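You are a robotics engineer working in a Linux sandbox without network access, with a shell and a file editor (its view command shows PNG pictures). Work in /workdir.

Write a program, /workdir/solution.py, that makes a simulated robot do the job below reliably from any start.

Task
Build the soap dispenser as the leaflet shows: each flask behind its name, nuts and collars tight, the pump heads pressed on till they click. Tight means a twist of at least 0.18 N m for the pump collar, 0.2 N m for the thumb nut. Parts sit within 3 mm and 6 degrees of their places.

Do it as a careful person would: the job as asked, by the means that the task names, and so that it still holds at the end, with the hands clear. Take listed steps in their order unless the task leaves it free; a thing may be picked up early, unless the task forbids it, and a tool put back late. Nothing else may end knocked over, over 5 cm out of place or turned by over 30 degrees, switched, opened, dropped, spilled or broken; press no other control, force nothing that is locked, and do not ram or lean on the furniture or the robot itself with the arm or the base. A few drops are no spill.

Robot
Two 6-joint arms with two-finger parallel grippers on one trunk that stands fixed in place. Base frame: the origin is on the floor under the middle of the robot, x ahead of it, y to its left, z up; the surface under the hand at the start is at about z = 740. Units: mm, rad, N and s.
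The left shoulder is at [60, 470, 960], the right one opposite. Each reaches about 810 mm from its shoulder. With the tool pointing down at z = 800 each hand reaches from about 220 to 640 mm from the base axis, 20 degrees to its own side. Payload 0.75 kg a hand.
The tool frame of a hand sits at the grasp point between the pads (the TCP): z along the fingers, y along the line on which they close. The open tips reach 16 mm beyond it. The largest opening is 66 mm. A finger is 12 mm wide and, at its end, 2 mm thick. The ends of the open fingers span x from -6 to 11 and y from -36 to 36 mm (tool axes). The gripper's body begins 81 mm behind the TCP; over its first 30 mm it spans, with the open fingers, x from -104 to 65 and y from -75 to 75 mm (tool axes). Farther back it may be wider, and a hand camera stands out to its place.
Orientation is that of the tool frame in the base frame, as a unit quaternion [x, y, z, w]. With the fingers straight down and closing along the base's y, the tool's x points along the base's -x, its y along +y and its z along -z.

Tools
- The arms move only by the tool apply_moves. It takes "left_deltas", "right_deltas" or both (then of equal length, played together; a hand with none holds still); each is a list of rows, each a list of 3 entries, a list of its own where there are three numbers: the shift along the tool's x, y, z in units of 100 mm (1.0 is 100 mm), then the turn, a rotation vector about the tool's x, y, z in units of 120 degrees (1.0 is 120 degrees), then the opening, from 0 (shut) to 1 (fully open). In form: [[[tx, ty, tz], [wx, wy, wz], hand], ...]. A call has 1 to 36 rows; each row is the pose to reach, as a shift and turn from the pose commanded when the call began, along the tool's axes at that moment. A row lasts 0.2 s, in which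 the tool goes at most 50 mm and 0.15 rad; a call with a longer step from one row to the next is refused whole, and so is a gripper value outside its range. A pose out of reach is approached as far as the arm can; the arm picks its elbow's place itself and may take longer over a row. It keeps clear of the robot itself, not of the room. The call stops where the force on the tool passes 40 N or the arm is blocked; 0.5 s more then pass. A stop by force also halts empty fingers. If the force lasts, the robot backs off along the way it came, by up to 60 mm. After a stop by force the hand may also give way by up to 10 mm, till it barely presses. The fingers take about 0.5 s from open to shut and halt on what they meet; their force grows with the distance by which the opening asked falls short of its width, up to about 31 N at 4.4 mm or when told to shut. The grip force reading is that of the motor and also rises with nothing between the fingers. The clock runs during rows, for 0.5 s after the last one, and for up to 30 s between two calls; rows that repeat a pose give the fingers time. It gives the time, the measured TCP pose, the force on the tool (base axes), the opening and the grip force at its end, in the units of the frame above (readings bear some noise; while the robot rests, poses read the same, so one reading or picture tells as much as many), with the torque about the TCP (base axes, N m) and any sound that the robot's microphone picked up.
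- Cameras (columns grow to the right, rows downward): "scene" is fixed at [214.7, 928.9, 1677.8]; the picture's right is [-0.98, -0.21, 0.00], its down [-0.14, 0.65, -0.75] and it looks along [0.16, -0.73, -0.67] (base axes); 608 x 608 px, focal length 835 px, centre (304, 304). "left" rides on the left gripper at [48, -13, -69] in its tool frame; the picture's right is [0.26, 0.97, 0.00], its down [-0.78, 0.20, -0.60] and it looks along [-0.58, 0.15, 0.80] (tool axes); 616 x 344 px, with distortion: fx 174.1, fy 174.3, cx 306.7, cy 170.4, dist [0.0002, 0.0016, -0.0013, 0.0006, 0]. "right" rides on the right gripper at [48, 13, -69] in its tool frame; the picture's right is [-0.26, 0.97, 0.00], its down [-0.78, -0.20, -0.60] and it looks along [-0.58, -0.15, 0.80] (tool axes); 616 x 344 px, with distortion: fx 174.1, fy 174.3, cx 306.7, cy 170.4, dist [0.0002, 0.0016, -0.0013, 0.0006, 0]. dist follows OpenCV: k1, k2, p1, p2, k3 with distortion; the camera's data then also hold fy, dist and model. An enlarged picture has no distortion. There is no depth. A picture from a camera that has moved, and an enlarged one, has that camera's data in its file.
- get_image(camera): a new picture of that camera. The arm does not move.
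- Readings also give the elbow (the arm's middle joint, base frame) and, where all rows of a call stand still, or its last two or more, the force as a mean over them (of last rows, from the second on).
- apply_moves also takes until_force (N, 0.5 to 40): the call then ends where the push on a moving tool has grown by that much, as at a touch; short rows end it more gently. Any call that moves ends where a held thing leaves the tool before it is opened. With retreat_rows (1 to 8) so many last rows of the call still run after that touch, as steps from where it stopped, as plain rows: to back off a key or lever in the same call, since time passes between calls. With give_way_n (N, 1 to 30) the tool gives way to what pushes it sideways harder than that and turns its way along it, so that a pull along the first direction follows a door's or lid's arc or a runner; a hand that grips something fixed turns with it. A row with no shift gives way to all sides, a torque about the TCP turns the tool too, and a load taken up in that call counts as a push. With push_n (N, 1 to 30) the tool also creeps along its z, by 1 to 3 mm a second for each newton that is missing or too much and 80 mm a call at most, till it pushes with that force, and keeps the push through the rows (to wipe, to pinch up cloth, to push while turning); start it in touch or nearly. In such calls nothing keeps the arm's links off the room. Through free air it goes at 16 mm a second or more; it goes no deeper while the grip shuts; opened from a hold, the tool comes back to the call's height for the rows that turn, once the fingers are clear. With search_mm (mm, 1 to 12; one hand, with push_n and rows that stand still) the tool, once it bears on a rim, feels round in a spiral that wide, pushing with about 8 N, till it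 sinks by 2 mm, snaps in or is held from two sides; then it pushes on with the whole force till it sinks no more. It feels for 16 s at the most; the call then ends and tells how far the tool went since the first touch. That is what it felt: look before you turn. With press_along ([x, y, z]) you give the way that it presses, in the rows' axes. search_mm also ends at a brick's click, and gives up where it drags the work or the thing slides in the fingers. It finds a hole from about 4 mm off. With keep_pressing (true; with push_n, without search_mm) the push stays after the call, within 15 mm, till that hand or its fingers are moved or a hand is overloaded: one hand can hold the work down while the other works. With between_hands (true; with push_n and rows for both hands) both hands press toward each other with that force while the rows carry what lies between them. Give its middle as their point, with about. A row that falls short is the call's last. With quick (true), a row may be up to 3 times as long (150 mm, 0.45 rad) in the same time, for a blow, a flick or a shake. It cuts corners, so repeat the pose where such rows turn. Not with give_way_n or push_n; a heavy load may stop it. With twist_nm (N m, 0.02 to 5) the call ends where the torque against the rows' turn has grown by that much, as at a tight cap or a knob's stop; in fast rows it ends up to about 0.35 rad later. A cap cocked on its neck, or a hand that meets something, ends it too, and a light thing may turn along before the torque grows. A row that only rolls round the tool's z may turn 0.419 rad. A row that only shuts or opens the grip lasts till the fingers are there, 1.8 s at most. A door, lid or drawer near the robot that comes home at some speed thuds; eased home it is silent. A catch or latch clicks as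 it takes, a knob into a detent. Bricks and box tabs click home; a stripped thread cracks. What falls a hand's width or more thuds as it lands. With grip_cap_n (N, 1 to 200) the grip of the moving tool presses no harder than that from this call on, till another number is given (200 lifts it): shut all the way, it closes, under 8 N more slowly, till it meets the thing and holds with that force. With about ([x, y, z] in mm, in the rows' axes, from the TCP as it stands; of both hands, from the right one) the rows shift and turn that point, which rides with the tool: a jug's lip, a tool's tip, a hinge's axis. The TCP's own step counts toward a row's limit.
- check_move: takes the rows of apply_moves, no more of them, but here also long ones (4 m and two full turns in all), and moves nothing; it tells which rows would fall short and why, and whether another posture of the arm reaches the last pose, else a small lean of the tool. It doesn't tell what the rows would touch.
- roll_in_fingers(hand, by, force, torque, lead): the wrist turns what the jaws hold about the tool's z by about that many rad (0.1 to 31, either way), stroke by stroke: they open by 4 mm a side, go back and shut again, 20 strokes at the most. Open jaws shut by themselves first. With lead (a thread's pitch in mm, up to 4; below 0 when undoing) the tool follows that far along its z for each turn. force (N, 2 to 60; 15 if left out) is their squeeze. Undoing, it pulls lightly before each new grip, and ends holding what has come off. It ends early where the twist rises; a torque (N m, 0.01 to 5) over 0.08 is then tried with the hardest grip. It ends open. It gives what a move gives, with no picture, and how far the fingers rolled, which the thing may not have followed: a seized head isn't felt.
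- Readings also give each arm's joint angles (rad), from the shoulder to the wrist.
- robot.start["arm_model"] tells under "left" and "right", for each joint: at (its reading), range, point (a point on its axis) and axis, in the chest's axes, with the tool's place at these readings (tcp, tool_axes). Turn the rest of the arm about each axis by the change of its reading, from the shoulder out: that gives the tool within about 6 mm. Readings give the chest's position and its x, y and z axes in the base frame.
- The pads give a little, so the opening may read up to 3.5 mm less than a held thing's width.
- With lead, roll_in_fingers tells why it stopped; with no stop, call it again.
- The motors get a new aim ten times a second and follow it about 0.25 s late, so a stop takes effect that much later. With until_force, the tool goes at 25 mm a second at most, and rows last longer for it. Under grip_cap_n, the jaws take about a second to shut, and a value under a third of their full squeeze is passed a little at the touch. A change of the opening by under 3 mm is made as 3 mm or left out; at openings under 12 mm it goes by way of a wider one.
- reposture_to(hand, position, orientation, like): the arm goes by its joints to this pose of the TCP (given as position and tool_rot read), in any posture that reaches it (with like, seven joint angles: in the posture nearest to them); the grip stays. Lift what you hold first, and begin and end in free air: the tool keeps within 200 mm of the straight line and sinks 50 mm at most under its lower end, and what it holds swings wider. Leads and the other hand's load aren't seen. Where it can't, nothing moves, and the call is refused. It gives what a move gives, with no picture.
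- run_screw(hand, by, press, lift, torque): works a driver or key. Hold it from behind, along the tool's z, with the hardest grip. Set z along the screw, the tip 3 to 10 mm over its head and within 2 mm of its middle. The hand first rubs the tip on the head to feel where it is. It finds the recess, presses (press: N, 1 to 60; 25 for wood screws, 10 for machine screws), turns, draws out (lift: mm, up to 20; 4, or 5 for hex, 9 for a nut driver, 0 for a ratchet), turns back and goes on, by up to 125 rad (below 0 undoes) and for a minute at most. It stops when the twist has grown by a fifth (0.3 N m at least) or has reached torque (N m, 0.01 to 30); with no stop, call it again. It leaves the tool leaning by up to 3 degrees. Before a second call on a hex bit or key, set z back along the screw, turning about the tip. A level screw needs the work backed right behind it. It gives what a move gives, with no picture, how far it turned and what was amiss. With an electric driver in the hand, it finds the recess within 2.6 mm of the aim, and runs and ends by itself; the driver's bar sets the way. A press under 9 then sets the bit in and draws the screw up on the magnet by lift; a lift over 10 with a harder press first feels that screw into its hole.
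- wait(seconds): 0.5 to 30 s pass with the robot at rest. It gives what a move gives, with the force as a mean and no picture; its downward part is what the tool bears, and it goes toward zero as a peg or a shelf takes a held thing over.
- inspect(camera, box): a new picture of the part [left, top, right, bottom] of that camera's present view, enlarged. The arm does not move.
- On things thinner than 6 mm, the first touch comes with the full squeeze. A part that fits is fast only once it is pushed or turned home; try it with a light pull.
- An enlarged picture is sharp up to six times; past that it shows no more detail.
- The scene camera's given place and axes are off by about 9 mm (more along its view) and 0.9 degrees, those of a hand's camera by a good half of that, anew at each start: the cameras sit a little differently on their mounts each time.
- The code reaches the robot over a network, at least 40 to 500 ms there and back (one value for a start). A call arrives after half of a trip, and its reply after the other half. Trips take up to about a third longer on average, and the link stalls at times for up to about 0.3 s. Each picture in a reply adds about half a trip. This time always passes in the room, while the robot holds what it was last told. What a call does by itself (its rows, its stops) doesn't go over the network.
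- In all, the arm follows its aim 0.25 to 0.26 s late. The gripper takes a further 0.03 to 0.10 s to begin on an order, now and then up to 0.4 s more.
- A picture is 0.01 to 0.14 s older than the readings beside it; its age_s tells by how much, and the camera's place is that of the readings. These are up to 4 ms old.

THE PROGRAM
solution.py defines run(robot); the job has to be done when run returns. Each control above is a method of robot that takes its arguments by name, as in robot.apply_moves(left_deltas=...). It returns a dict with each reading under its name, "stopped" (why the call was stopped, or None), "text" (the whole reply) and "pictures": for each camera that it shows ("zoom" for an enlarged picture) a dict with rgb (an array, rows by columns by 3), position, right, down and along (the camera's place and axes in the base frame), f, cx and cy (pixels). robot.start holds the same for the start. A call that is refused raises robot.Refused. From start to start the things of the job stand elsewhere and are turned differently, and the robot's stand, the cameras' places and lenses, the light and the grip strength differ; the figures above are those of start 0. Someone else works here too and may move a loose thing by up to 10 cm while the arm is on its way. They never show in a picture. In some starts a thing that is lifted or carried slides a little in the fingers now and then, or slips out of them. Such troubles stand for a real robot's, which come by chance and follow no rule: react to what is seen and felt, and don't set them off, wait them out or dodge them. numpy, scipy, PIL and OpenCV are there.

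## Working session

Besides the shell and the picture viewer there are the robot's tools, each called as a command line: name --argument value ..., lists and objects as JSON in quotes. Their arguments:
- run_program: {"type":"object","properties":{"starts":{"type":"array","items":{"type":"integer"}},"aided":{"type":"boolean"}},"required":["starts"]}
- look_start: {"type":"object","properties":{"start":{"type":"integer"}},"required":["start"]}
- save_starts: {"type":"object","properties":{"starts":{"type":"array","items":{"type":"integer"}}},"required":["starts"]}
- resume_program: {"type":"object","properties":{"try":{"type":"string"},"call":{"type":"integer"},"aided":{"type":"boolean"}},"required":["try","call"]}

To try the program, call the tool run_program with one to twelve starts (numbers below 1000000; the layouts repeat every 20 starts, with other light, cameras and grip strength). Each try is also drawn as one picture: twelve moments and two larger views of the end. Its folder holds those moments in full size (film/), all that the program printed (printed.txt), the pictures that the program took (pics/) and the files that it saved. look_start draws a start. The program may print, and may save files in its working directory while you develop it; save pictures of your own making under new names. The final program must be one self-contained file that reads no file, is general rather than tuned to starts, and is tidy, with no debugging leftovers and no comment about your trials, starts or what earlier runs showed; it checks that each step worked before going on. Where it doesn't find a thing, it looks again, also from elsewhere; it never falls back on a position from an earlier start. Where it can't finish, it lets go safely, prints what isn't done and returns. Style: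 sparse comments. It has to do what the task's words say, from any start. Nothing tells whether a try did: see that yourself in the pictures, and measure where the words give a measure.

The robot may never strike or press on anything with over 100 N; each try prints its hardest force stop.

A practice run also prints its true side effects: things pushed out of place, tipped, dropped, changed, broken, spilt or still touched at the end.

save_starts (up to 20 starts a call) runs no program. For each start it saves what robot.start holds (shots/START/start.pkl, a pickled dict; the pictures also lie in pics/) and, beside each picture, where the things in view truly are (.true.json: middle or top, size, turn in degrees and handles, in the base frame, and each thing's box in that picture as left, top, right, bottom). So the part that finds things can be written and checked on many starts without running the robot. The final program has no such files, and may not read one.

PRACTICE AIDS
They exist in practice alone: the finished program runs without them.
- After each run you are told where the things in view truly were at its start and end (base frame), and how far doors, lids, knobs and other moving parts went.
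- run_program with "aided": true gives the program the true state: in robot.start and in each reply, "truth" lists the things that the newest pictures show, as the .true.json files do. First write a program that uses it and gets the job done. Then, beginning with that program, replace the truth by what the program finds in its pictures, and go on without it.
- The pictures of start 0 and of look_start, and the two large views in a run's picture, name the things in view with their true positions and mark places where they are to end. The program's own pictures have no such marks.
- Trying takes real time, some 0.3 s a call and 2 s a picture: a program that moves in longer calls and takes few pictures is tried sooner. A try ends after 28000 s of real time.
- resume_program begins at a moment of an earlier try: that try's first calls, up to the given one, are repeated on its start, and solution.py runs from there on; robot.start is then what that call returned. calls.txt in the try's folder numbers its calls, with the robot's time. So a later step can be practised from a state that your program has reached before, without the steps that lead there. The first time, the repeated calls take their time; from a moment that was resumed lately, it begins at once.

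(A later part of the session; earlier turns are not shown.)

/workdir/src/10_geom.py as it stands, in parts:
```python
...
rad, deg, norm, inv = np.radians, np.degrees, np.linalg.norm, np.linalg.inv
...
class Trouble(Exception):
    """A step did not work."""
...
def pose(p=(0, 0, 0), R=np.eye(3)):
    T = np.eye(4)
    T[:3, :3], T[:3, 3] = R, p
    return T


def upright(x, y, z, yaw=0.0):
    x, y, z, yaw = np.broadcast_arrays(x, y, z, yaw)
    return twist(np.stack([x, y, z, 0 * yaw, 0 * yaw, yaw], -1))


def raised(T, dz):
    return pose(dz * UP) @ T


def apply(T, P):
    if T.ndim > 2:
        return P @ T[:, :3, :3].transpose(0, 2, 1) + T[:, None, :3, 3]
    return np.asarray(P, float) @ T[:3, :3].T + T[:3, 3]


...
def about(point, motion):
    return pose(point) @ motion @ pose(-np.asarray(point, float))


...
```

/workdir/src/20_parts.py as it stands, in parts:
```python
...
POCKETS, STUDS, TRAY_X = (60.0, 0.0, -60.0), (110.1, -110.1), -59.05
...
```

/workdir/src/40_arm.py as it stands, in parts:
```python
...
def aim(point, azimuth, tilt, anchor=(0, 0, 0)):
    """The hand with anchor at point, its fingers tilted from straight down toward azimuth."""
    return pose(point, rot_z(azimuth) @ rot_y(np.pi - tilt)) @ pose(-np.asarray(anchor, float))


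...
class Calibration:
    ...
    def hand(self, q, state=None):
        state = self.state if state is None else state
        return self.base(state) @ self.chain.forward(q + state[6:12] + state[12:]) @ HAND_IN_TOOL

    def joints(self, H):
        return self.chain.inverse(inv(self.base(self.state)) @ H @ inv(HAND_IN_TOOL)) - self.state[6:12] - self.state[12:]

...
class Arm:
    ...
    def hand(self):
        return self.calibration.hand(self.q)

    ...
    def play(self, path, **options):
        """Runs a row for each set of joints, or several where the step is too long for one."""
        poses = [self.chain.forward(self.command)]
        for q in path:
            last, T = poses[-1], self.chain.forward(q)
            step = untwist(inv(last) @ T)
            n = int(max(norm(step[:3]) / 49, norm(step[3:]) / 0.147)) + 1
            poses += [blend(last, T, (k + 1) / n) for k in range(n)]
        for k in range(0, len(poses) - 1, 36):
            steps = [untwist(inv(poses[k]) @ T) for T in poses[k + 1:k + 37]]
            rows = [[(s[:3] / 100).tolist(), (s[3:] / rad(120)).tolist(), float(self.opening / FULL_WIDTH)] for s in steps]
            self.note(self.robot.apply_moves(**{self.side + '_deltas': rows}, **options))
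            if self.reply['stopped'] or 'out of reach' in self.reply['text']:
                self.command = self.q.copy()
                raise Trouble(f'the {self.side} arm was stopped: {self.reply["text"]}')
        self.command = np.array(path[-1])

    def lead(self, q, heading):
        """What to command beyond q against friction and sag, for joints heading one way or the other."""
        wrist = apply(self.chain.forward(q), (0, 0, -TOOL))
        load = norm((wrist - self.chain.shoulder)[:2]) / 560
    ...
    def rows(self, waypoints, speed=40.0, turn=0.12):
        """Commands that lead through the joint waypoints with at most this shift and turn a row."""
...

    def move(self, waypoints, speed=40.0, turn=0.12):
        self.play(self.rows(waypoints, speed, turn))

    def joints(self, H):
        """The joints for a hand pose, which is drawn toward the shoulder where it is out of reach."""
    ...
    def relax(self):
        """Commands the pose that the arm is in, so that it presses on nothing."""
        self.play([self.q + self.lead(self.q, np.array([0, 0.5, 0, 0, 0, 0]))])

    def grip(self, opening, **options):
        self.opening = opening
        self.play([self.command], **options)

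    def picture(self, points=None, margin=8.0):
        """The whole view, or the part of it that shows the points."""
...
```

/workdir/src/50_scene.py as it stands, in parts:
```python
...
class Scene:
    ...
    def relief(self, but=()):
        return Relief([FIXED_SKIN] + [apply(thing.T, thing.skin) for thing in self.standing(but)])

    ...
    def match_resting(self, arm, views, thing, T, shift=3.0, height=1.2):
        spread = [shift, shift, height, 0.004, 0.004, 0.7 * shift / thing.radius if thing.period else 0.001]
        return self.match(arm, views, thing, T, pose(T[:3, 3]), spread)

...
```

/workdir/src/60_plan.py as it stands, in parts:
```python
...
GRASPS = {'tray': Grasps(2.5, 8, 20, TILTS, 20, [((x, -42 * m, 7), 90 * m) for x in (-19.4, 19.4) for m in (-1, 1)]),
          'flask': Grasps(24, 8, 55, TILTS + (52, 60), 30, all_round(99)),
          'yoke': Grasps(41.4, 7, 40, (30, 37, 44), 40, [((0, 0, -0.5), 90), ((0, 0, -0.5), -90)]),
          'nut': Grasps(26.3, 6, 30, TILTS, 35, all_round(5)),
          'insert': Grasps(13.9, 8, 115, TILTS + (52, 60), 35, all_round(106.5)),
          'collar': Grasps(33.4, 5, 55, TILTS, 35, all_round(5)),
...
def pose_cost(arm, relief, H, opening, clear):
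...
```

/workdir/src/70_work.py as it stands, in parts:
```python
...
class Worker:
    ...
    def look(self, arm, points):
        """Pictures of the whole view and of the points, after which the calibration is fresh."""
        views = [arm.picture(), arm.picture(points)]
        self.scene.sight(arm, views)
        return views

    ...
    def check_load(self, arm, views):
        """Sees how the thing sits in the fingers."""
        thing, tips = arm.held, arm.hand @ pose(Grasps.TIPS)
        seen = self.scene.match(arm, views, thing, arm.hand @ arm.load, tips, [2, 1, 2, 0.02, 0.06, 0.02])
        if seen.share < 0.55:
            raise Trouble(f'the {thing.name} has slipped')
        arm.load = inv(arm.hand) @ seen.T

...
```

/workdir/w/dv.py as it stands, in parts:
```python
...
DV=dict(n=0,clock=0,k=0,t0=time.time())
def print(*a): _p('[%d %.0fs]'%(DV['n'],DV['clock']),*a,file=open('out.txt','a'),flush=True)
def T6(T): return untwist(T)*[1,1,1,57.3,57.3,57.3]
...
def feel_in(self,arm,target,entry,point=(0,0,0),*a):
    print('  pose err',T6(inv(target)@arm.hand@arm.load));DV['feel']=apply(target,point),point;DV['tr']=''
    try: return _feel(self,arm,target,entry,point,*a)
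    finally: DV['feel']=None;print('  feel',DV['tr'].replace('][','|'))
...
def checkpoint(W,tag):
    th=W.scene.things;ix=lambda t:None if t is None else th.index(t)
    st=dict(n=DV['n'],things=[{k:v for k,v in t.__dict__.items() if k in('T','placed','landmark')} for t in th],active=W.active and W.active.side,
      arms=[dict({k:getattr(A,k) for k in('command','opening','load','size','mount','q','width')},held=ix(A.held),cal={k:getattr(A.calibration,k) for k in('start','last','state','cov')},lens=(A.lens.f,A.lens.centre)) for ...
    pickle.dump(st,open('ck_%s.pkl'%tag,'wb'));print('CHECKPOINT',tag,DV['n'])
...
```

```bash
cd /workdir && cat src/50_scene.py src/60_plan.py
```

```text
# Seeing the board

FINE = (2.5, 1.5, 1.0, 0.6, 0.4)
COARSE = (6, 5, 4, 3, 2) + FINE
SCATTER = np.random.default_rng(0).normal(size=(600, 6))

# Ranges of lightness, red over green and green over blue, as logarithms relative to the board.
TONES = {'shampoo flask': ((-1.6, -0.7, 0.25), (0.4, -0.15, 1.3)),
         'body wash flask': ((-1.6, 0.33, 0.35), (0.4, 0.9, 1.5)),
         'lotion flask': ((-0.45, 0.02, -0.03), (1.2, 0.2, 0.18)),
         'nut': ((-1.0, 0.0, 0.14), (1.5, 0.45, 1.3)),
         'tray': ((-2.0, -0.03, -0.12), (-0.2, 0.2, 0.1)),
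         'head': ((-2.0, -0.06, -0.12), (-0.12, 0.2, 0.1)),
         'yoke': ((-0.4, -0.02, -0.12), (1.5, 0.2, 0.1)),
         'collar': ((-1.0, -0.08, -0.15), (1.5, 0.18, 0.14)),
         'insert': ((-0.6, -0.05, -0.08), (1.5, 0.22, 0.2))}
PERIODS = {'tray': np.pi, 'yoke': np.pi, 'flask': np.pi / 2, 'head': 2 * np.pi}


class Thing:
    """A part of the kit. T is None while it is held or not found; a landmark sits at a known place."""

    def __init__(self, kind, name=None, T=None):
        self.kind, self.name, self.T = kind, name or kind, T
        self.placed, self.landmark = False, T is not None
        self.shape, self.period = SHAPES[kind], PERIODS.get(kind)
        self.skin = self.shape.skin(3.0)
        self.middle = np.array([0, 0, self.skin[:, 2].mean()])
        self.radius = norm(self.skin[:, :2], axis=1).max()
        self.core = np.random.default_rng(0).choice(self.middle + 0.7 * (self.skin - self.middle), 40, replace=False)

    def likeness(self, tones, view, candidates):
        """The share of the thing that has its colour, at each pose in the camera's frame."""
        low, high = TONES[self.name]
        like = np.all((tones > low) & (tones < high), axis=2)
        uv = view.project(apply(candidates, self.core))
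        ok = view.inside(uv, 0)
        u, v = np.moveaxis(np.where(ok[..., None], uv + 0.5, 0).astype(int), 2, 0)
        return (like[v, u] & ok).mean(1)


class Relief:
    """The height of what stands at each place."""
    CELL, CORNER, SIZE = 1.5, np.array([-420.0, -540.0]), (440, 720)

    def __init__(self, skins):
        points = np.vstack(skins)
        tops = np.zeros(self.SIZE, np.float32)
        np.maximum.at(tops, self.cells(points), points[:, 2])
        self.tops = {0: cv2.morphologyEx(tops, cv2.MORPH_CLOSE, np.ones((5, 5), np.uint8))}

    def cells(self, points):
        index = np.round((points[..., :2] - self.CORNER) / self.CELL).astype(int)
        return tuple(index[..., k].clip(0, self.SIZE[k] - 1) for k in (0, 1))

    def height(self, points, margin):
        """The highest top within margin of each point."""
        if margin not in self.tops:
            size = 2 * round(margin / self.CELL) + 1
            self.tops[margin] = cv2.dilate(self.tops[0], cv2.getStructuringElement(cv2.MORPH_ELLIPSE, (size, size)))
        return self.tops[margin][self.cells(points)]


def calibrate_mount(arm, view):
    """Finds where the camera sits on the hand from the fingers in its picture."""
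    shape, T = fingers(arm.width), inv(arm.mount)
    candidates = T @ twist(grid(*[span(11, 1.5)] * 3, [0], [0], [0]))
    T = candidates[rate(view, shape, T, [], candidates, 1.5).argmax()]
    return fit([view], shape, T, [], np.eye(4), [5, 5, 5, 0.02, 0.02, 0.02], (4, 3) + FINE)


def best_fit(views, shape, T, others, frame, spread, enough=0.82):
    """Fits from T and from the likeliest poses round it, until one fit finds enough edges."""
    spread = spread if np.ndim(spread) == 2 else np.diag(np.square(spread))
    best = fit(views, shape, T, others, frame, spread, FINE)
    if best.share < enough:
        candidates = frame @ twist(SCATTER @ np.linalg.cholesky(spread).T) @ inv(frame) @ T
        score = sum(rate(view, shape, T, others, candidates, 1.3 if view.f < 260 else 2.5) for view in views)
        for C in candidates[np.argsort(-score)[:3]]:
            best = max(best, fit(views, shape, C, others, frame, spread, FINE[1:], T), key=lambda seen: seen.share)
    return best


class Scene:
    def __init__(self):
        self.things = [Thing('tray'), *[Thing('flask', name) for name in FLASKS], Thing('yoke', T=YOKE_REST),
                       *[Thing('insert', T=T) for T in RACK_PLACES],
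                       *[Thing(kind) for kind in 2 * ['nut'] + 3 * ['head'] + 3 * ['collar']]]

    def standing(self, but=()):
        return [thing for thing in self.things if thing.T is not None and thing not in but]

    def relief(self, but=()):
        return Relief([FIXED_SKIN] + [apply(thing.T, thing.skin) for thing in self.standing(but)])

    def landmarks(self):
        fixed = [(shape, np.eye(4)) for shape in (BASE, RACK, BOARD)]
        return Group(fixed + [(thing.shape, thing.T) for thing in self.things if thing.landmark])

    def blockers(self, arm, thing=None):
        """What may hide the thing, or else the landmarks, from the arm's camera."""
        to_camera, hand = inv(arm.camera), inv(arm.mount)
        others = [(fingers(arm.width), hand, 1.0)]
        if arm.held not in (None, thing):
            others.append((arm.held.shape, hand @ arm.load, 1.0))
        if thing:
            others += [(shape, to_camera, -0.25) for shape in (BASE, RACK)]
        return others + [(other.shape, to_camera @ other.T, -0.25 if other.landmark else 0.5)
                         for other in self.standing([thing]) if thing or not other.landmark]

    @staticmethod
    def noise(arm, seen):
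        """The covariance of a sighting, in the hand's frame."""
        R, p = arm.mount[:3, :3], arm.mount[:3, 3]
        to_hand = np.block([[R, np.cross(p, R.T).T], [np.zeros((3, 3)), R]])
        return to_hand @ (4 * seen.cov + np.diag([0.15] * 3 + [0.001] * 3) ** 2) @ to_hand.T

    def take_in(self, arm, seen):
        arm.calibration.update(arm.q, inv(arm.mount @ seen.T), self.noise(arm, seen))

    def locate(self, arm, views):
        """Searches the pictures for the stand, wherever it is."""
        group, T, others = self.landmarks(), inv(arm.camera), self.blockers(arm)
        candidates = T @ twist(grid(span(140, 7), span(160, 7), [0], [0], [0], span(rad(16), rad(4))))
        score = rate(views[0], group, T, others, candidates, 2.5)
        tries = []
        for _ in range(6):
            C = candidates[score.argmax()]
            tries.append(fit(views, group, C, others, np.eye(4), [25, 25, 25, 0.07, 0.07, 0.07], COARSE))
            score[norm(candidates[:, :3, 3] - C[:3, 3], axis=1) < 15] = -1
        return max(tries, key=lambda seen: seen.share)

    def sight(self, arm, views):
        """Fits the stand near where it is expected and, if that works, refines the calibration."""
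        group, T, others = self.landmarks(), inv(arm.camera), self.blockers(arm)
        spread = 2 * arm.calibration.spread(arm.q) + np.diag([0.7, 0.7, 0.7, 0.002, 0.002, 0.002]) ** 2
        seen = best_fit(views, group, T, others, inv(arm.mount), spread)
        seen = fit(views, group, seen.T, others, np.eye(4), [4, 4, 4, 0.015, 0.015, 0.015], FINE[-2:], T)
        miss = untwist(arm.mount @ seen.T @ arm.hand)
        likely = miss @ inv(spread + self.noise(arm, seen)) @ miss < 16
        good = seen.count > 150 and seen.share > (0.65 if likely else 0.82)
        if good:
            self.take_in(arm, seen)
        return good

    def match(self, arm, views, thing, T, frame, spread):
        """Fits a thing near T. All poses, the fit's too, are in the board's frame."""
        to_camera = inv(arm.camera)
        seen = best_fit(views, thing.shape, to_camera @ T, self.blockers(arm, thing), to_camera @ frame, spread, 0.88)
        seen.T = arm.camera @ seen.T
        return seen

    def match_resting(self, arm, views, thing, T, shift=3.0, height=1.2):
        spread = [shift, shift, height, 0.004, 0.004, 0.7 * shift / thing.radius if thing.period else 0.001]
        return self.match(arm, views, thing, T, pose(T[:3, 3]), spread)

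    def visible(self, arm, view, points):
        X = apply(inv(arm.camera), points)
        shown = view.inside(view.project(X)) & (X[:, 2] > 30)
        shown[shown] = ~fingers(arm.width).hides(arm.mount[:3, 3], apply(arm.mount, X[shown]), 1.0)
        return shown

    def tones(self, arm, view):
        board = grid(np.arange(-235, 70, 10), span(330, 10), [BOARD_TOP])
        uv = view.project(apply(inv(arm.camera), board[self.visible(arm, view, board)])).astype(int)
        level = np.log(view.tone - 37)
        level -= np.median(level[uv[:, 1], uv[:, 0]] if len(uv) > 20 else level.reshape(-1, 3), axis=0)
        return np.dstack([level.mean(2), level[..., 0] - level[..., 1], level[..., 1] - level[..., 2]])

    def candidates(self, arm, views, thing):
        """The likeliest poses of the thing among the free places that the first view shows."""
        view, to_camera, tones = views[0], inv(arm.camera), self.tones(arm, views[0])
        step = 3.0 if thing.radius < 20 else 4.0
        spots = grid(np.arange(-280, 120, step), span(420, step))
        spots = np.c_[spots, floor_at(*spots.T)]
        spots = spots[self.visible(arm, view, spots + thing.middle)]
        spots = spots[self.relief([thing]).height(spots, 6) < BOARD_TOP]
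        found = []
        for yaw in np.arange(0, thing.period, 7 / thing.radius) if thing.period else [0.0]:
            poses = upright(*spots.T, yaw)
            like = thing.likeness(tones, view, to_camera @ poses)
            poses, like = poses[like > 0.45], like[like > 0.45]
            cells = np.unique(np.round(poses[:, :2, 3] / 90), axis=0, return_inverse=True)[1].ravel()
            for cell in np.unique(cells):
                here = np.flatnonzero(cells == cell)
                C = to_camera @ poses[here]
                score = rate(view, thing.shape, C[len(C) // 2], [], C, 1.3, 90) + 0.1 * like[here]
                found += [(score[k], poses[here[k]]) for k in np.argsort(-score)[:12]]
        distinct = []
        for _, T in sorted(found, key=lambda entry: -entry[0]):
            if len(distinct) < 4 and all(np.abs(apply(T, thing.core) - apply(U, thing.core)).max() > 9 for U in distinct):
                distinct.append(T)
        return distinct


# Planning

class Grasps:
    """The ways to hold a kind of part: hand poses in its frame, by tilt and by azimuth.

    grips lists where the fingertips close, with the azimuth. clear is how far the part has to rise to get free of its seat.
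    """
    TIPS = np.array([2.0, 0.0, 16.0])

    def __init__(self, width, spare, clear, tilts, best_tilt, grips):
        self.width, self.opening, self.clear = width, width + 2 * spare, clear
        self.poses = np.array([[aim(point, rad(azimuth), rad(tilt), self.TIPS) for point, azimuth in grips] for tilt in tilts])
        self.bias = ((np.array(tilts)[:, None] - best_tilt) / 25.0) ** 2


def all_round(z):
    return [((0, 0, z), azimuth) for azimuth in range(0, 360, 10)]


DETOUR_COST = 2.5
TILTS = (10, 20, 30, 37, 44)
GRASPS = {'tray': Grasps(2.5, 8, 20, TILTS, 20, [((x, -42 * m, 7), 90 * m) for x in (-19.4, 19.4) for m in (-1, 1)]),
          'flask': Grasps(24, 8, 55, TILTS + (52, 60), 30, all_round(99)),
          'yoke': Grasps(41.4, 7, 40, (30, 37, 44), 40, [((0, 0, -0.5), 90), ((0, 0, -0.5), -90)]),
          'nut': Grasps(26.3, 6, 30, TILTS, 35, all_round(5)),
          'insert': Grasps(13.9, 8, 115, TILTS + (52, 60), 35, all_round(106.5)),
          'collar': Grasps(33.4, 5, 55, TILTS, 35, all_round(5)),
          'head': Grasps(24.9, 6, 35, TILTS, 35, [grip for grip in all_round(12) if abs(grip[1] % 180 - 90) > 50])}


def reach_cost(arm, H):
    q = arm.calibration.joints(H)
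    cost = (np.maximum(1.0 - q[..., 2], 0) / 0.4) ** 2 + (q[..., 3] / 1.3) ** 2 + (np.maximum(0.6 - q[..., 4], 0) / 0.3) ** 2
    return np.where(np.all((q > LOW_LIMITS) & (q < HIGH_LIMITS), axis=-1), cost, np.inf)


def room_cost(relief, H, opening, floor=BOARD_TOP):
    """A cost for how near the hand comes to things at each pose and on its way straight up."""
    skin = hand_skin(opening)
    points = apply(H, skin)
    points[..., 2] -= 0.8 + 0.04 * (16 - skin[:, 2])
    cost = np.where(points[..., 2].min(1) < floor, np.inf, 0.0)
    for margin, penalty in ((1.5, np.inf), (3, 3.0), (6, 1.5), (9, 0.8), (15, 0.4)):
        cost[np.any(points[..., 2] < relief.height(points, margin), axis=1)] += penalty
    return cost


def pose_cost(arm, relief, H, opening, clear):
    flat = H.reshape(-1, 4, 4)
    cost = np.maximum(reach_cost(arm, flat), reach_cost(arm, raised(flat, clear)))
    free = np.isfinite(cost)
    if free.any():
        cost[free] += room_cost(relief, flat[free], opening)
    return cost.reshape(H.shape[:-2])


class Move:
    """One arm takes a thing with the hand at grasp, in the thing's frame, and sets it down at target."""

    def __init__(self, cost, arm=None, grasp=None, target=None):
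        self.cost, self.arm, self.grasp, self.target = cost, arm, grasp, target


def plan_move(arm, relief, thing, source, target, stroke=0.0):
    """The cheapest move; stroke is the clockwise turn that has to be possible at the target."""
    grasps = GRASPS[thing.kind]
    taking = pose_cost(arm, relief, source @ grasps.poses, grasps.opening, grasps.clear) + grasps.bias
    if not np.isfinite(taking).any():
        return Move(np.inf)
    if thing.period is None:
        setting = pose_cost(arm, relief, target @ grasps.poses, grasps.opening, grasps.clear)
        setting = np.max([np.roll(setting, k, axis=1) for k in range(round(stroke / rad(10)) + 1)], axis=0)
        tilt = np.argmin(taking.min(1) + setting.min(1))
        take, put = taking[tilt].argmin(), setting[tilt].argmin()
        return Move(taking[tilt, take] + setting[tilt, put], arm, grasps.poses[tilt, take],
                    target @ upright(0, 0, 0, rad(10) * (put - take)))
    moves = []
    for yaw in np.arange(0, 6.28, thing.period):
        turned = target @ upright(0, 0, 0, yaw)
        cost = taking + pose_cost(arm, relief, turned @ grasps.poses, grasps.opening, grasps.clear)
        moves.append(Move(cost.min(), arm, grasps.poses[np.unravel_index(cost.argmin(), cost.shape)], turned))
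    return min(moves, key=lambda move: move.cost)


def resting_places(scene, relief, thing):
    """Where the thing can be set down for a while, to change hands or grips."""
    if thing.kind == 'insert':
        seats = [upright(0, y, INSERT_SEAT) for y in POCKETS]
        return [T for T in seats if all(norm((T - other.T)[:3, 3]) > 10 for other in scene.standing() if other.kind == 'insert')]
    yaws = np.arange(0, thing.period, np.pi / 4) if thing.period else [0.0]
    places = [upright(x, y, BOARD_TOP, yaw) for x, y, yaw in grid((-190, -140), (-130, -40, 40, 130), yaws)]
    return [T for T in places if relief.height(apply(T, thing.skin), 15).max() < BOARD_TOP]


def plan(scene, arms, thing, target, stroke=0.0):
    """The first move on the cheapest way to the target, and whether it ends there."""
    relief = scene.relief([thing])

    def best(source, end, turn=0.0):
        return min((plan_move(arm, relief, thing, source, end, turn) for arm in arms), key=lambda move: move.cost)

    move = best(thing.T, target, stroke)
    total, direct = move.cost, True
    if total > DETOUR_COST + 0.5:
        places = [T for T in resting_places(scene, relief, thing) if norm((T - target)[:3, 3]) > 10]
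        for rest, T in sorted(((best(T, target, stroke).cost, T) for T in places), key=lambda entry: entry[0]):
            if rest + DETOUR_COST >= total:
                break
            first = best(thing.T, T)
            if first.cost + rest + DETOUR_COST < total:
                move, total, direct = first, first.cost + rest + DETOUR_COST, False
    move.cost = total
    return move, direct
```

```bash
cd /workdir && cat src/70_work.py w/dv.py w/e3.py w/build.py w/lib.py
```

```text
# Handling parts

class Worker:
    """The two arms and what they know of the board."""

    def __init__(self, robot):
        self.scene = Scene()
        self.arms = self.left, self.right = Arm(robot, 'left'), Arm(robot, 'right')
        self.active = None

    def use(self, arm):
        """Clears the other arm out of the way."""
        if self.active is not arm:
            self.park(self.right if arm is self.left else self.left)
            self.active = arm

    def park(self, arm):
        q = arm.chain.inverse(aim((330, -480 * arm.chain.sign, 1050), 0, 0))
        if np.abs(arm.q - q).max() > 0.1:
            self.travel(arm, arm.calibration.hand(q))

    def travel(self, arm, H):
        """Goes up, over everything and down to the hand pose H."""
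        relief, start = self.scene.relief(), arm.hand
        skin = hand_skin(max(arm.width, arm.opening))[::3]
        if arm.held:
            skin = np.vstack([skin, apply(arm.load, arm.held.skin)])
        tall = any(thing.kind == 'flask' and not thing.placed and thing is not arm.held for thing in self.scene.things)
        floor = NECK_TOP if tall else 780
        for level in range(780, 1200, 15):
            ends = [raised(T, max(0, level - apply(T, skin)[:, 2].min())) for T in (start, H)]
            over = np.linspace(arm.joints(ends[0]), arm.joints(ends[1]), 25)
            points = apply(np.array([arm.calibration.hand(q) for q in over]), skin)
            if np.all(points[..., 2] > np.maximum(relief.height(points, 24), floor) + 22):
                break
        up, down = arm.line(start, ends[0]), arm.line(ends[1], H)
        rows = arm.rows(up + [over[-1]] + down, 32)
        arm.play(rows)

    def look(self, arm, points):
        """Pictures of the whole view and of the points, after which the calibration is fresh."""
        views = [arm.picture(), arm.picture(points)]
        self.scene.sight(arm, views)
        return views

    def view_from(self, arm, spot, azimuth, tilt, distance):
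        """Turns the camera on a spot; azimuth counts from straight ahead toward the other arm."""
        self.use(arm)
        arm.opening = FULL_WIDTH
        anchor = arm.mount[:3, 3] * (1, 0, 1) + distance * np.array([-0.24, 0, 0.97])
        self.travel(arm, aim(spot, arm.chain.sign * rad(azimuth), rad(tilt), anchor))

    def calibrate(self, arm):
        """Finds the stand, the camera's place on the hand and the joints' offsets."""
        scene, side = self.scene, -arm.chain.sign
        for spot in ((-40, 0, 770), (-80, 60 * side, 770), (0, -30 * side, 790)):
            self.view_from(arm, spot, 25, 20, 370)
            views = [arm.picture(), arm.picture(grid((-160, 80), (-200, 200), [770]))]
            mount = calibrate_mount(arm, views[0])
            if mount.share > 0.75:
                arm.mount = inv(mount.T)
                seen = scene.locate(arm, views)
                if seen.share > 0.66 and seen.count > 500:
                    scene.take_in(arm, seen)
                    break
        else:
            raise Trouble(f'the {arm.side} camera did not find the stand')
        for spot, azimuth, tilt, distance in (((-20, 0, 790), 45, 35, 260), ((-20, 60 * side, 790), 5, 35, 260),
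                                              ((-130, 0, 760), 20, 8, 310)):
            self.view_from(arm, spot, azimuth, tilt, distance)
            self.look(arm, np.array(spot) + grid((-90, 90), (-120, 120), [0]))

    def survey(self, arm, spot, azimuth, tilt, wanted):
        """Checks the loose things in view, and searches for the missing ones of the wanted kinds."""
        scene = self.scene
        self.view_from(arm, spot, azimuth, tilt, 310)
        views = self.look(arm, np.array(spot) + grid((-110, 110), (-130, 130), [0]))
        for thing in scene.standing():
            if not thing.placed and scene.visible(arm, views[0], apply(thing.T, thing.core)).all():
                seen = scene.match_resting(arm, views, thing, thing.T, 2.0)
                if seen.share < 0.7 and seen.count > 0:
                    seen = self.examine(arm, thing, thing.T)
                    if seen.share < 0.55 and seen.count > 0:
                        thing.T, thing.landmark = None, False
        missed = set()
        for thing in scene.things:
            if thing.T is None and thing.kind in wanted and thing.name not in missed:
                for T in scene.candidates(arm, views, thing):
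                    seen = self.examine(arm, thing, T)
                    if seen.share > 0.7 and seen.count > 60:
                        thing.T = upright(*seen.T[:2, 3], T[2, 3], yaw_of(seen.T))
                        break
                else:
                    missed.add(thing.name)

    def examine(self, arm, thing, T):
        return self.scene.match_resting(arm, [arm.picture(apply(T, thing.skin))], thing, T)

    def find(self, thing):
        """Looks from one place after another until the thing has been seen."""
        near = [(arm, (-130, -240 * arm.chain.sign, 760), 10, 8) for arm in self.arms]
        far = [(arm, (-20, -245 * arm.chain.sign, 790), 10, 18) for arm in self.arms]
        middle = [(arm, (-150, -30 * arm.chain.sign, 760), 25, 10) for arm in self.arms]
        aslant = [(arm, (-60, -280 * arm.chain.sign, 770), 50, 10) for arm in self.arms]
        side = thing.T[1, 3] if thing.T is not None else 1 if thing.kind in ('tray', 'flask') else -1
        own = self.left if side > 0 else self.right
        places = (far + near if thing.kind in ('flask', 'insert') else near + far) + middle + aslant
        if thing.T is not None:
            places.sort(key=lambda place: norm(place[1][:2] - thing.T[:2, 3]))
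        else:
            places.sort(key=lambda place: place[0] is not own)
        for arm, spot, azimuth, tilt in places:
            usual = ('tray', 'flask') if arm is self.left else ('nut', 'head', 'collar')
            self.survey(arm, spot, azimuth, tilt, usual + (thing.kind,))
            if thing.T is not None:
                return
        raise Trouble(f'no {thing.name} was found')

    def take(self, thing, move):
        """Grips the thing where it stands."""
        arm, scene, grasps = move.arm, self.scene, GRASPS[thing.kind]
        self.use(arm)
        arm.opening = grasps.opening
        over = thing.skin[:, 2].max() - apply(move.grasp, grasps.TIPS)[2] + 6
        self.travel(arm, raised(thing.T @ move.grasp, over + 32))
        for close in (False, True):
            views = self.look(arm, apply(thing.T, thing.skin))
            seen = scene.match_resting(arm, views, thing, thing.T, 2.0 if close else 3.0)
            if seen.share < 0.6 or seen.count < 40:
                thing.T, thing.landmark = None, False
                raise Trouble(f'the {thing.name} is not where it was')
            thing.T = upright(*seen.T[:3, 3], yaw_of(seen.T))
            H = thing.T @ move.grasp
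            if not close:
                arm.move(arm.line(arm.hand, raised(H, over)), 10)
        arm.lower(grasps.TIPS, apply(H, grasps.TIPS), 1.0)
        arm.grip(0)
        if not grasps.width - 4.5 < arm.width < grasps.width + 1.5:
            arm.grip(grasps.opening)
            raise Trouble(f'the fingers missed the {thing.name}')
        arm.held, arm.load = thing, pose((0, -apply(inv(arm.hand) @ H, grasps.TIPS)[1], 0)) @ inv(arm.hand) @ thing.T
        thing.T, thing.landmark = None, False

    def check_load(self, arm, views):
        """Sees how the thing sits in the fingers."""
        thing, tips = arm.held, arm.hand @ pose(Grasps.TIPS)
        seen = self.scene.match(arm, views, thing, arm.hand @ arm.load, tips, [2, 1, 2, 0.02, 0.06, 0.02])
        if seen.share < 0.55:
            raise Trouble(f'the {thing.name} has slipped')
        arm.load = inv(arm.hand) @ seen.T

    def hover(self, arm, target, height):
        """Takes the held thing to this height over the target and lines it up."""
        thing = arm.held
        self.travel(arm, raised(target @ inv(arm.load), height + 14))
        self.check_load(arm, self.look(arm, apply(arm.hand @ arm.load, thing.skin)))
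        arm.move(arm.line(arm.hand, raised(target @ inv(arm.load), height)), 8)

    def let_go(self, arm, T):
        thing = arm.held
        arm.relax()
        arm.grip(GRASPS[thing.kind].opening)
        arm.held, thing.T = None, T

    def feel_in(self, arm, target, entry, point=(0, 0, 0)):
        """Lowers the held thing until it is seated or blocked; gives its height over the seat."""
        point, goal = apply(arm.load, point), apply(target, point)
        error, stuck = arm.lower(point, goal, entry + 3), 0.0
        for step in range(40):
            inside = error[2] < entry - 4
            probe = 1.2 * np.array([np.cos(2.4 * step), np.sin(2.4 * step)]) * (stuck > 4)
            down = 0.5 if stuck > 4 else np.clip(0.6 * error[2], 2.5, 12) if inside else 2.5
            arm.shift(np.r_[(0.3 if inside else 0.65) * (probe - error[:2]), -down])
            before, error = error, apply(arm.hand, point) - goal
            stuck = max(0.0, stuck + down - (before[2] - error[2]))
            if stuck > (2.5 if error[2] < 1.5 else 8):
                break
        return error[2]
# development layer: logging, overlays, checkpoints
import pickle,time,base64,zlib,traceback
np.set_printoptions(precision=1,suppress=True,linewidth=200)
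_p=print
DV=dict(n=0,clock=0,k=0,t0=time.time())
def print(*a): _p('[%d %.0fs]'%(DV['n'],DV['clock']),*a,file=open('out.txt','a'),flush=True)
def T6(T): return untwist(T)*[1,1,1,57.3,57.3,57.3]
class Counting:
    def __init__(s,r): s.r=r;s.start=r.start
    def __getattr__(s,name):
        f=getattr(s.r,name)
        def g(**k):
            t0=time.time();rep=f(**k);DV[name]=DV.get(name,0)+time.time()-t0;DV['n']+=1;DV['clock']=rep.get('clock',DV['clock'])
            if 'truth' in rep: DV['truth']=rep['truth']
            t=rep.get('text','')
            if name!='inspect':
                open('calls.log','a').write('#%d %s %s\n%s\n'%(DV['n'],name,{a:(len(b) if 'deltas' in a else b) for a,b in k.items()},t))
                for l in t.split('\n'):
                    if 'sound' in l or 'hear' in l: print('   SOUND',l)
                if rep.get('stopped'): print('   STOP',rep['stopped'])
            return rep
        return g
def overlay(view,shape,T,others,tag):
    im=(255*(view.rgb[:,:,::-1]/255.)**.7).astype('uint8').copy()
    P,D,n=seen_edges(shape,T,others)
    for u,v in np.round(view.outline(apply(T,P),D@T[:3,:3].T,n,4)[1]).astype(int): im[v,u:u+2]=(0,0,255)
    DV['k']+=1;cv2.imwrite('o%04d_%d_%s.jpg'%(DV['n'],DV['k']%10,tag),im,[1,88])
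_match=Scene.match
def match(self,arm,views,thing,T,frame,spread):
    seen=_match(self,arm,views,thing,T,frame,spread)
    if not DV.get('survey') or len(views)==1:
        print('  match',thing.name,'%.2f/%d'%(seen.share,seen.count),T6(inv(frame)@seen.T@inv(T)@frame))
        overlay(views[-1],thing.shape,inv(arm.camera)@seen.T,self.blockers(arm,thing),thing.kind)
    return seen
Scene.match=match
_sight=Scene.sight;_noise=Scene.noise
def noise(arm,seen): DV['seen']=seen;return _noise(arm,seen)
Scene.noise=staticmethod(noise)
def sight(self,arm,views):
    H=arm.hand;g=_sight(self,arm,views);s=DV['seen']
    print('  sight',arm.side,g,'%.2f/%d'%(s.share,s.count),apply(arm.hand,(0,0,30))-apply(H,(0,0,30)),T6(arm.hand@inv(H))[3:])
    if not g: overlay(views[0],self.landmarks(),s.T,self.blockers(arm),'bad')
    return g
Scene.sight=sight
_lower=Arm.lower
def lower(self,point,goal,above=2.5):
    e0=apply(self.hand,point)-goal;n=DV['n'];e=_lower(self,point,goal,above);print('  lower',e0,'->',e,DV['n']-n);return e
Arm.lower=lower
def trace(cls,name,fmt):
    f=getattr(cls,name)
    def g(*a,**k):
        print(name,fmt(*a[1:]));return f(*a,**k)
    setattr(cls,name,g)
trace(Worker,'take',lambda th,m:'%s %s cost %.1f tilt %.0f at %s'%(th.name,m.arm.side,m.cost,deg(np.arccos(-m.grasp[2,2])),th.T[:3,3]))
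_survey=Worker.survey
def survey(self,arm,spot,*a):
    print('survey',arm.side,spot);DV['survey']=1;_survey(self,arm,spot,*a);DV['survey']=0
Worker.survey=survey
_feel=Worker.feel_in;_shift=Arm.shift
def shift(self,d,*a):
    _shift(self,d,*a)
    if DV.get('feel'): DV['tr']+=str(apply(self.hand@self.load,DV['feel'][1])-DV['feel'][0]).replace('  ',' ')
Arm.shift=shift
def feel_in(self,arm,target,entry,point=(0,0,0),*a):
    print('  pose err',T6(inv(target)@arm.hand@arm.load));DV['feel']=apply(target,point),point;DV['tr']=''
    try: return _feel(self,arm,target,entry,point,*a)
    finally: DV['feel']=None;print('  feel',DV['tr'].replace('][','|'))
Worker.feel_in=feel_in
def checkpoint(W,tag):
    th=W.scene.things;ix=lambda t:None if t is None else th.index(t)
    st=dict(n=DV['n'],things=[{k:v for k,v in t.__dict__.items() if k in('T','placed','landmark')} for t in th],active=W.active and W.active.side,
      arms=[dict({k:getattr(A,k) for k in('command','opening','load','size','mount','q','width')},held=ix(A.held),cal={k:getattr(A.calibration,k) for k in('start','last','state','cov')},lens=(A.lens.f,A.lens.centre)) for A in W.arms])
    pickle.dump(st,open('ck_%s.pkl'%tag,'wb'));print('CHECKPOINT',tag,DV['n'])
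def worker(robot):
    robot=Counting(robot)
    if 'STATE' not in globals(): return Worker(robot)
    st=pickle.loads(zlib.decompress(base64.b64decode(STATE)))
    if isinstance(st,list):
        def off(s):
            return sum(np.abs(Chain(sd).forward(a['q'])[:3,3]-robot.start[sd+'_position']).max() for sd,a in zip(('left','right'),s['arms']))
        st=min(st,key=off)
    W=Worker.__new__(Worker);W.scene=Scene();DV['n']=st['n'];W.arms=[]
    for t,d in zip(W.scene.things,st['things']): t.__dict__.update(d)
    for side,d in zip(('left','right'),st['arms']):
        A=Arm.__new__(Arm);A.robot,A.side,A.chain=robot,side,Chain(side);A.__dict__.update(d)
        A.held=None if d['held'] is None else W.scene.things[d['held']]
        A.calibration=Calibration(A.chain,np.eye(4));A.calibration.__dict__.update(d['cal'])
        A.lens=View.__new__(View);A.lens.f,A.lens.centre=d['lens'];A.reply=robot.start;W.arms.append(A)
    W.left,W.right=W.arms;W.active=st['active'] and getattr(W,st['active']);return W
def run(robot):
    try: main(worker(robot))
    except Exception: print(traceback.format_exc())
    print('END real %.0f'%(time.time()-DV['t0']),'moves %.0f pics %.0f'%(DV.get('apply_moves',0),DV.get('inspect',0)))
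def main(W):
    S=W.scene
    W.calibrate(W.right);W.calibrate(W.left)
    checkpoint(W,'cal')
    for name,T,entry in [('tray',upright(TRAY_X,0,764),4.3)]+[(n,upright(0,y,764),35.3) for n,y in zip(FLASKS,POCKETS)]+[('yoke',upright(0,0,POST_TOP+2),22),('nut',upright(0,STUDS[1],859),13)]:
        th=[t for t in S.things if t.name==name][0]
        W.find(th)
        m,d=plan(S,W.arms,th,T,.9*(name=='nut'))
        W.take(th,m);A=m.arm;print('  width',A.width,A.reply[A.side+'_grasp_force'])
        W.hover(A,m.target,entry+16)
        W.check_load(A,W.look(A,apply(A.hand@A.load,th.skin)))
        if name=='nut': checkpoint(W,'nuthover');return
        W.feel_in(A,m.target,entry)
        W.check_load(A,W.look(A,apply(A.hand@A.load,th.skin)));print('  seated err',T6(inv(m.target)@A.hand@A.load))
        W.let_go(A,m.target if name!='yoke' else raised(m.target,-2));th.placed=th.landmark=True
        A.move(A.line(A.hand,raised(A.hand,45)),12)
        V=W.look(A,apply(th.T,th.skin));S.match_resting(A,V,th,th.T)
        checkpoint(W,name.split()[0])
import glob,sys,base64,zlib,pickle
s=''.join(open(f).read() for f in sorted(glob.glob('/workdir/src/*.py')))
st=[pickle.load(open(f,'rb')) for f in sys.argv[1:] if f.endswith('.pkl')]
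if st: s+='\nSTATE=%r\n'%base64.b64encode(zlib.compress(pickle.dumps(st)));print('calls',[a['n'] for a in st])
for f in sys.argv[1:]:
    if f.endswith('.py'): s+='\n\n'+open(f).read()
compile(s,'s','exec');open('/workdir/solution.py','w').write(s)
# dev helpers on top of the program's sources
import sys,pickle,time,glob,os,json
sys.path.insert(0,'/workdir/w')
for f in sorted(glob.glob('/workdir/src/*.py')): exec(compile(open(f).read(),f,'exec'))
from mont import mont
np.set_printoptions(precision=2,suppress=True,linewidth=200)
def draw(view,items,others=(),gain=0.7):
    im=(255*(view.rgb[:,:,::-1]/255.)**gain).astype('uint8').copy()
    for k,(s,T) in enumerate(items):
        P,D,n=seen_edges(s,T,[(a,b,-.25) for a,b in items if a is not s or b is not T]+list(others))
        keep,uv,nn=view.outline(apply(T,P),D@T[:3,:3].T,n,4)
        for u,v in np.round(uv).astype(int): im[v,u]=(0,0,255);im[v,u+1]=(0,0,255)
    return im
def truth0(start):
    T={}
    for c in ['scene','left','right']:
        for t in json.load(open(f'/workdir/shots/{start%20}/pics/000_{c}.true.json'))['things']: T[(t['name'],tuple(t['centre']))]=t
    return list(T.values())
KIND={'locking yoke':'yoke','thumb nut':'nut','pump collar':'collar','pump head':'head','pump insert':'insert','drip tray':'tray'}
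def board0(tr):
    y=[a for a in tr if a['name']=='locking yoke'][0]
    R=rot_z(rad(y['yaw']+90));return pose(np.array(y['centre'])*[1,1,0]+R@[205.3,0,0],R)
def parts0(tr,B):
    return [(KIND.get(t['name'],'flask'),inv(B)@upright(t['centre'][0],t['centre'][1],t['foot_top_z'][0],rad(t['yaw']+90))@pose([10.6*(t['name']=='pump head'),0,0])) for t in tr]
def plot(series,title='',size=(300,240),lines=False,lim=None):
    W,H=size;im=np.full((H,W,3),255,np.uint8);X=np.concatenate([s[0] for s in series]);Y=np.concatenate([s[1] for s in series])
    x0,x1,y0,y1=lim or (X.min(),X.max()+1e-9,Y.min(),Y.max()+1e-9)
    px=lambda x,y:(int(8+(x-x0)/(x1-x0)*(W-16)),int(H-16-(y-y0)/(y1-y0)*(H-34)))
    cv2.line(im,px(x0,0),px(x1,0),(200,200,200));cv2.line(im,px(0,y0),px(0,y1),(200,200,200))
    for (x,y),c in zip(series,[(200,0,0),(0,0,220),(0,150,0),(150,0,150),(0,150,200),(0,0,0)]*3):
        P=[px(a,b) for a,b in zip(x,y)]
        for p in P: cv2.circle(im,p,2,c,-1)
        if lines: cv2.polylines(im,[np.array(P)],False,c)
    cv2.putText(im,f'{title} y {y0:.2f}..{y1:.2f}',(20,12),0,.42,(0,0,0));cv2.putText(im,f'x {x0:.2f}..{x1:.2f}',(20,H-3),0,.42,(0,0,0));cv2.rectangle(im,(0,0),(W-1,H-1),(0,0,0));return im
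class FakeArm:
    def __init__(s,side):
        s.side=side;s.chain=Chain(side);s.calibration=Calibration(s.chain,pose((520,40,0)));s.held=None
    hand=Arm.hand;camera=Arm.camera
    def load(s,r): s.q=r['q'];s.width=r['width'];s.mount=r['mount'];V=[View(p) for p in r['pics']];s.whole=V[0];return V
def named0(start):
    tr=truth0(start);B=board0(tr)
    return [(t['name'],k,T) for t,(k,T) in zip(tr,parts0(tr,B))]
def surveys():
    for run in sorted(glob.glob('/workdir/runs/01[23]_*')):
        yield int(run.split('start')[1]),pickle.load(open(run+'/log.pkl','rb'))
```

View /workdir/start0/pics/000_scene.png

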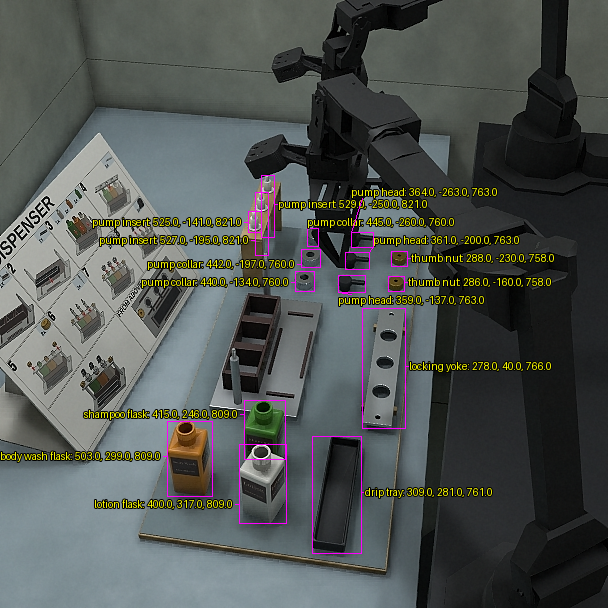

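```bash
cd /workdir && python3 - <<'E'
import re
s=open('src/40_arm.py').read()
s=s.replace('''        """Runs a row for each set of joints, or several where the step is too long for one."""''','''        """Runs a row for each set of joints, or several for a long step; False if a twist ended it."""''')
s=s.replace('''                self.command = self.q.copy()
                raise Trouble(f'the {self.side} arm was stopped: {self.reply["text"]}')
        self.command = np.array(path[-1])
''','''                self.command = self.q.copy()
                if 'twist_nm' in options:
                    return False
                raise Trouble(f'the {self.side} arm was stopped: {self.reply["text"]}')
        self.command = np.array(path[-1])
        return True
''')
s=s.replace('''    def move(self, waypoints, speed=40.0, turn=0.12):
        self.play(self.rows(waypoints, speed, turn))''','''    def move(self, waypoints, speed=40.0, turn=0.12, **options):
        return self.play(self.rows(waypoints, speed, turn), **options)''')
open('src/40_arm.py','w').write(s)
E
cat > w/e4.py <<'E'
def arc(A,H,axis,a,dz=0):
    n=int(abs(a)/rad(6))+1
    return [A.joints(about(axis,upright(0,0,dz*(k+1)/n,a*(k+1)/n))@H) for k in range(n)]
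def azi(H): return np.arctan2(-H[0,1],H[1,1])
def tru(name):
    return [(t['centre'],t.get('yaw'),t.get('foot_top_z')) for t in DV.get('truth',[]) if name in t['name']]
def main(W):
    S=W.scene;A=W.right;th=A.held;sd=A.side
    T=upright(0,STUDS[1],859);G=GRASPS['nut']
    h=W.feel_in(A,T,13)
    print('height',h,A.reply[sd+'_ft_force'])
    W.check_load(A,W.look(A,apply(A.hand@A.load,th.skin)));print('err',T6(inv(T)@A.hand@A.load),tru('nut'))
    checkpoint(W,'nutdown')
    tilt=np.arccos(-A.hand[2,2]);rel=S.relief()
    az=np.arange(-90,140,10)
    c=pose_cost(A,rel,np.array([aim((0,STUDS[1],864),rad(a),tilt,G.TIPS) for a in az]),G.opening,0)
    print('tilt',deg(tilt),'az',deg(azi(A.hand)),dict(zip(az.tolist(),c.round(1).tolist())))
    ok=az[c<4];lo,hi=rad(ok.min()),rad(ok.max())
    axis=T[:3,3];z=apply(A.hand@A.load,(0,0,0))[2]
    for k in range(8):
        H=A.hand;a=max(lo-azi(H),-rad(90))
        H=pose((axis-apply(H@A.load,(0,0,0)))*(1,1,0))@raised(H,-3)
        done=A.move(arc(A,H,axis,a),twist_nm=0.3)
        print('stroke',k,deg(a),done,'az',deg(azi(A.hand)),T6(inv(T)@A.hand@A.load),A.reply[sd+'_ft_force'],A.reply[sd+'_wrist_torque'],A.width)
        N=A.hand@A.load
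        A.relax();A.grip(G.opening);A.held=None
        z=N[2,3];top=min(hi,lo+rad(90))
        H=aim((0,STUDS[1],z+5),azi(A.hand),tilt,G.TIPS)
        A.move(arc(A,H,axis,top-azi(H)),turn=.14)
        seen=S.match_resting(A,[A.picture(apply(N,th.skin))],th,upright(0,STUDS[1],z),1.0,2.5)
        N=seen.T;print('  nut',T6(inv(T)@N),'tips',apply(A.hand,G.TIPS)-N[:3,3],tru('nut'))
        A.grip(0);A.held=th;A.load=inv(A.hand)@upright(0,STUDS[1],N[2,3])
E
python3 w/build.py w/dv.py w/e4.py runs/015_start21/ck_nuthover.pkl; ls runs | tail -8; tail -5 runs/015_start21/calls.txt
```

```text
calls [256]
013_start31
013_start32
013_start38
013_start39
014_start21
015_start21
015_start27
015_start32
252 257.3 s inspect
253 257.5 s inspect
254 259.0 s apply_moves
255 259.1 s inspect
256 259.3 s inspect
```

resume_program --try "015_start21" --call 256 --aided true

```text
start 21: the program ran to its end; ended at 357 s after 66 calls; force stops 0; side effects: dispenser nut is still touched; picture: runs/016_start21/film.png
truly, at the start (base frame, mm): shampoo flask middle [497.0, 306.0, 809.0], turned -96.0 degrees; pump insert middle [584.0, -85.0, 821.0], turned -91.0 degrees; body wash flask middle [588.0, 355.0, 809.0], turned -90.0 degrees; pump insert middle [583.0, -140.0, 821.0], turned -91.0 degrees; lotion flask middle [499.0, 396.0, 809.0], turned -84.0 degrees; pump insert middle [582.0, -195.0, 821.0], turned -91.0 degrees; locking yoke middle [348.0, 109.0, 766.0], turned -91.0 degrees; drip tray middle [365.0, 331.0, 761.0], turned 44.0 degrees; pump collar middle [499.0, -74.0, 760.0], turned -91.0 degrees; pump head middle [419.0, -72.0, 763.0], turned -91.0 degrees; pump collar middle [498.0, -137.0, 760.0], turned -91.0 degrees; pump head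 middle [417.0, -135.0, 763.0], turned -91.0 degrees; pump collar middle [497.0, -200.0, 760.0], turned -91.0 degrees; pump head middle [416.0, -198.0, 763.0], turned -91.0 degrees; thumb nut middle [324.0, -86.0, 758.0], turned -178.0 degrees; thumb nut middle [342.0, -160.0, 758.0], turned -91.0 degrees
truly, at the end (base frame, mm): shampoo flask middle [555.0, 165.0, 821.0], turned -1.0 degrees; pump insert middle [584.0, -85.0, 821.0], turned -91.0 degrees; body wash flask middle [554.0, 105.0, 821.0], turned -91.0 degrees; pump insert middle [583.0, -140.0, 821.0], turned -91.0 degrees; lotion flask middle [552.0, 45.0, 821.0], turned 89.0 degrees; locking yoke middle [553.0, 105.0, 857.0], turned 88.0 degrees; drip tray middle [496.0, 106.0, 776.0], turned 89.0 degrees; pump head middle [419.0, -72.0, 763.0], turned -91.0 degrees; pump head middle [418.0, -135.0, 763.0], turned -91.0 degrees; pump collar middle [497.0, -199.0, 760.0], turned -91.0 degrees; pump head middle [416.0, -198.0, 763.0], turned -91.0 degrees; thumb nut middle [324.0, -86.0, 758.0], turned -178.0 degrees; thumb nut middle [551.0, -5.0, 870.0], turned 87.0 degrees; dispenser stand middle [528.0, 106.0, 812.0], turned -91.0 degrees; dispenser board middle [473.0, 107.0, 798.0], turned -91.0 degrees; dispenser leaflet middle [819.0, 91.0, 873.0], turned -88.0 degrees
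```

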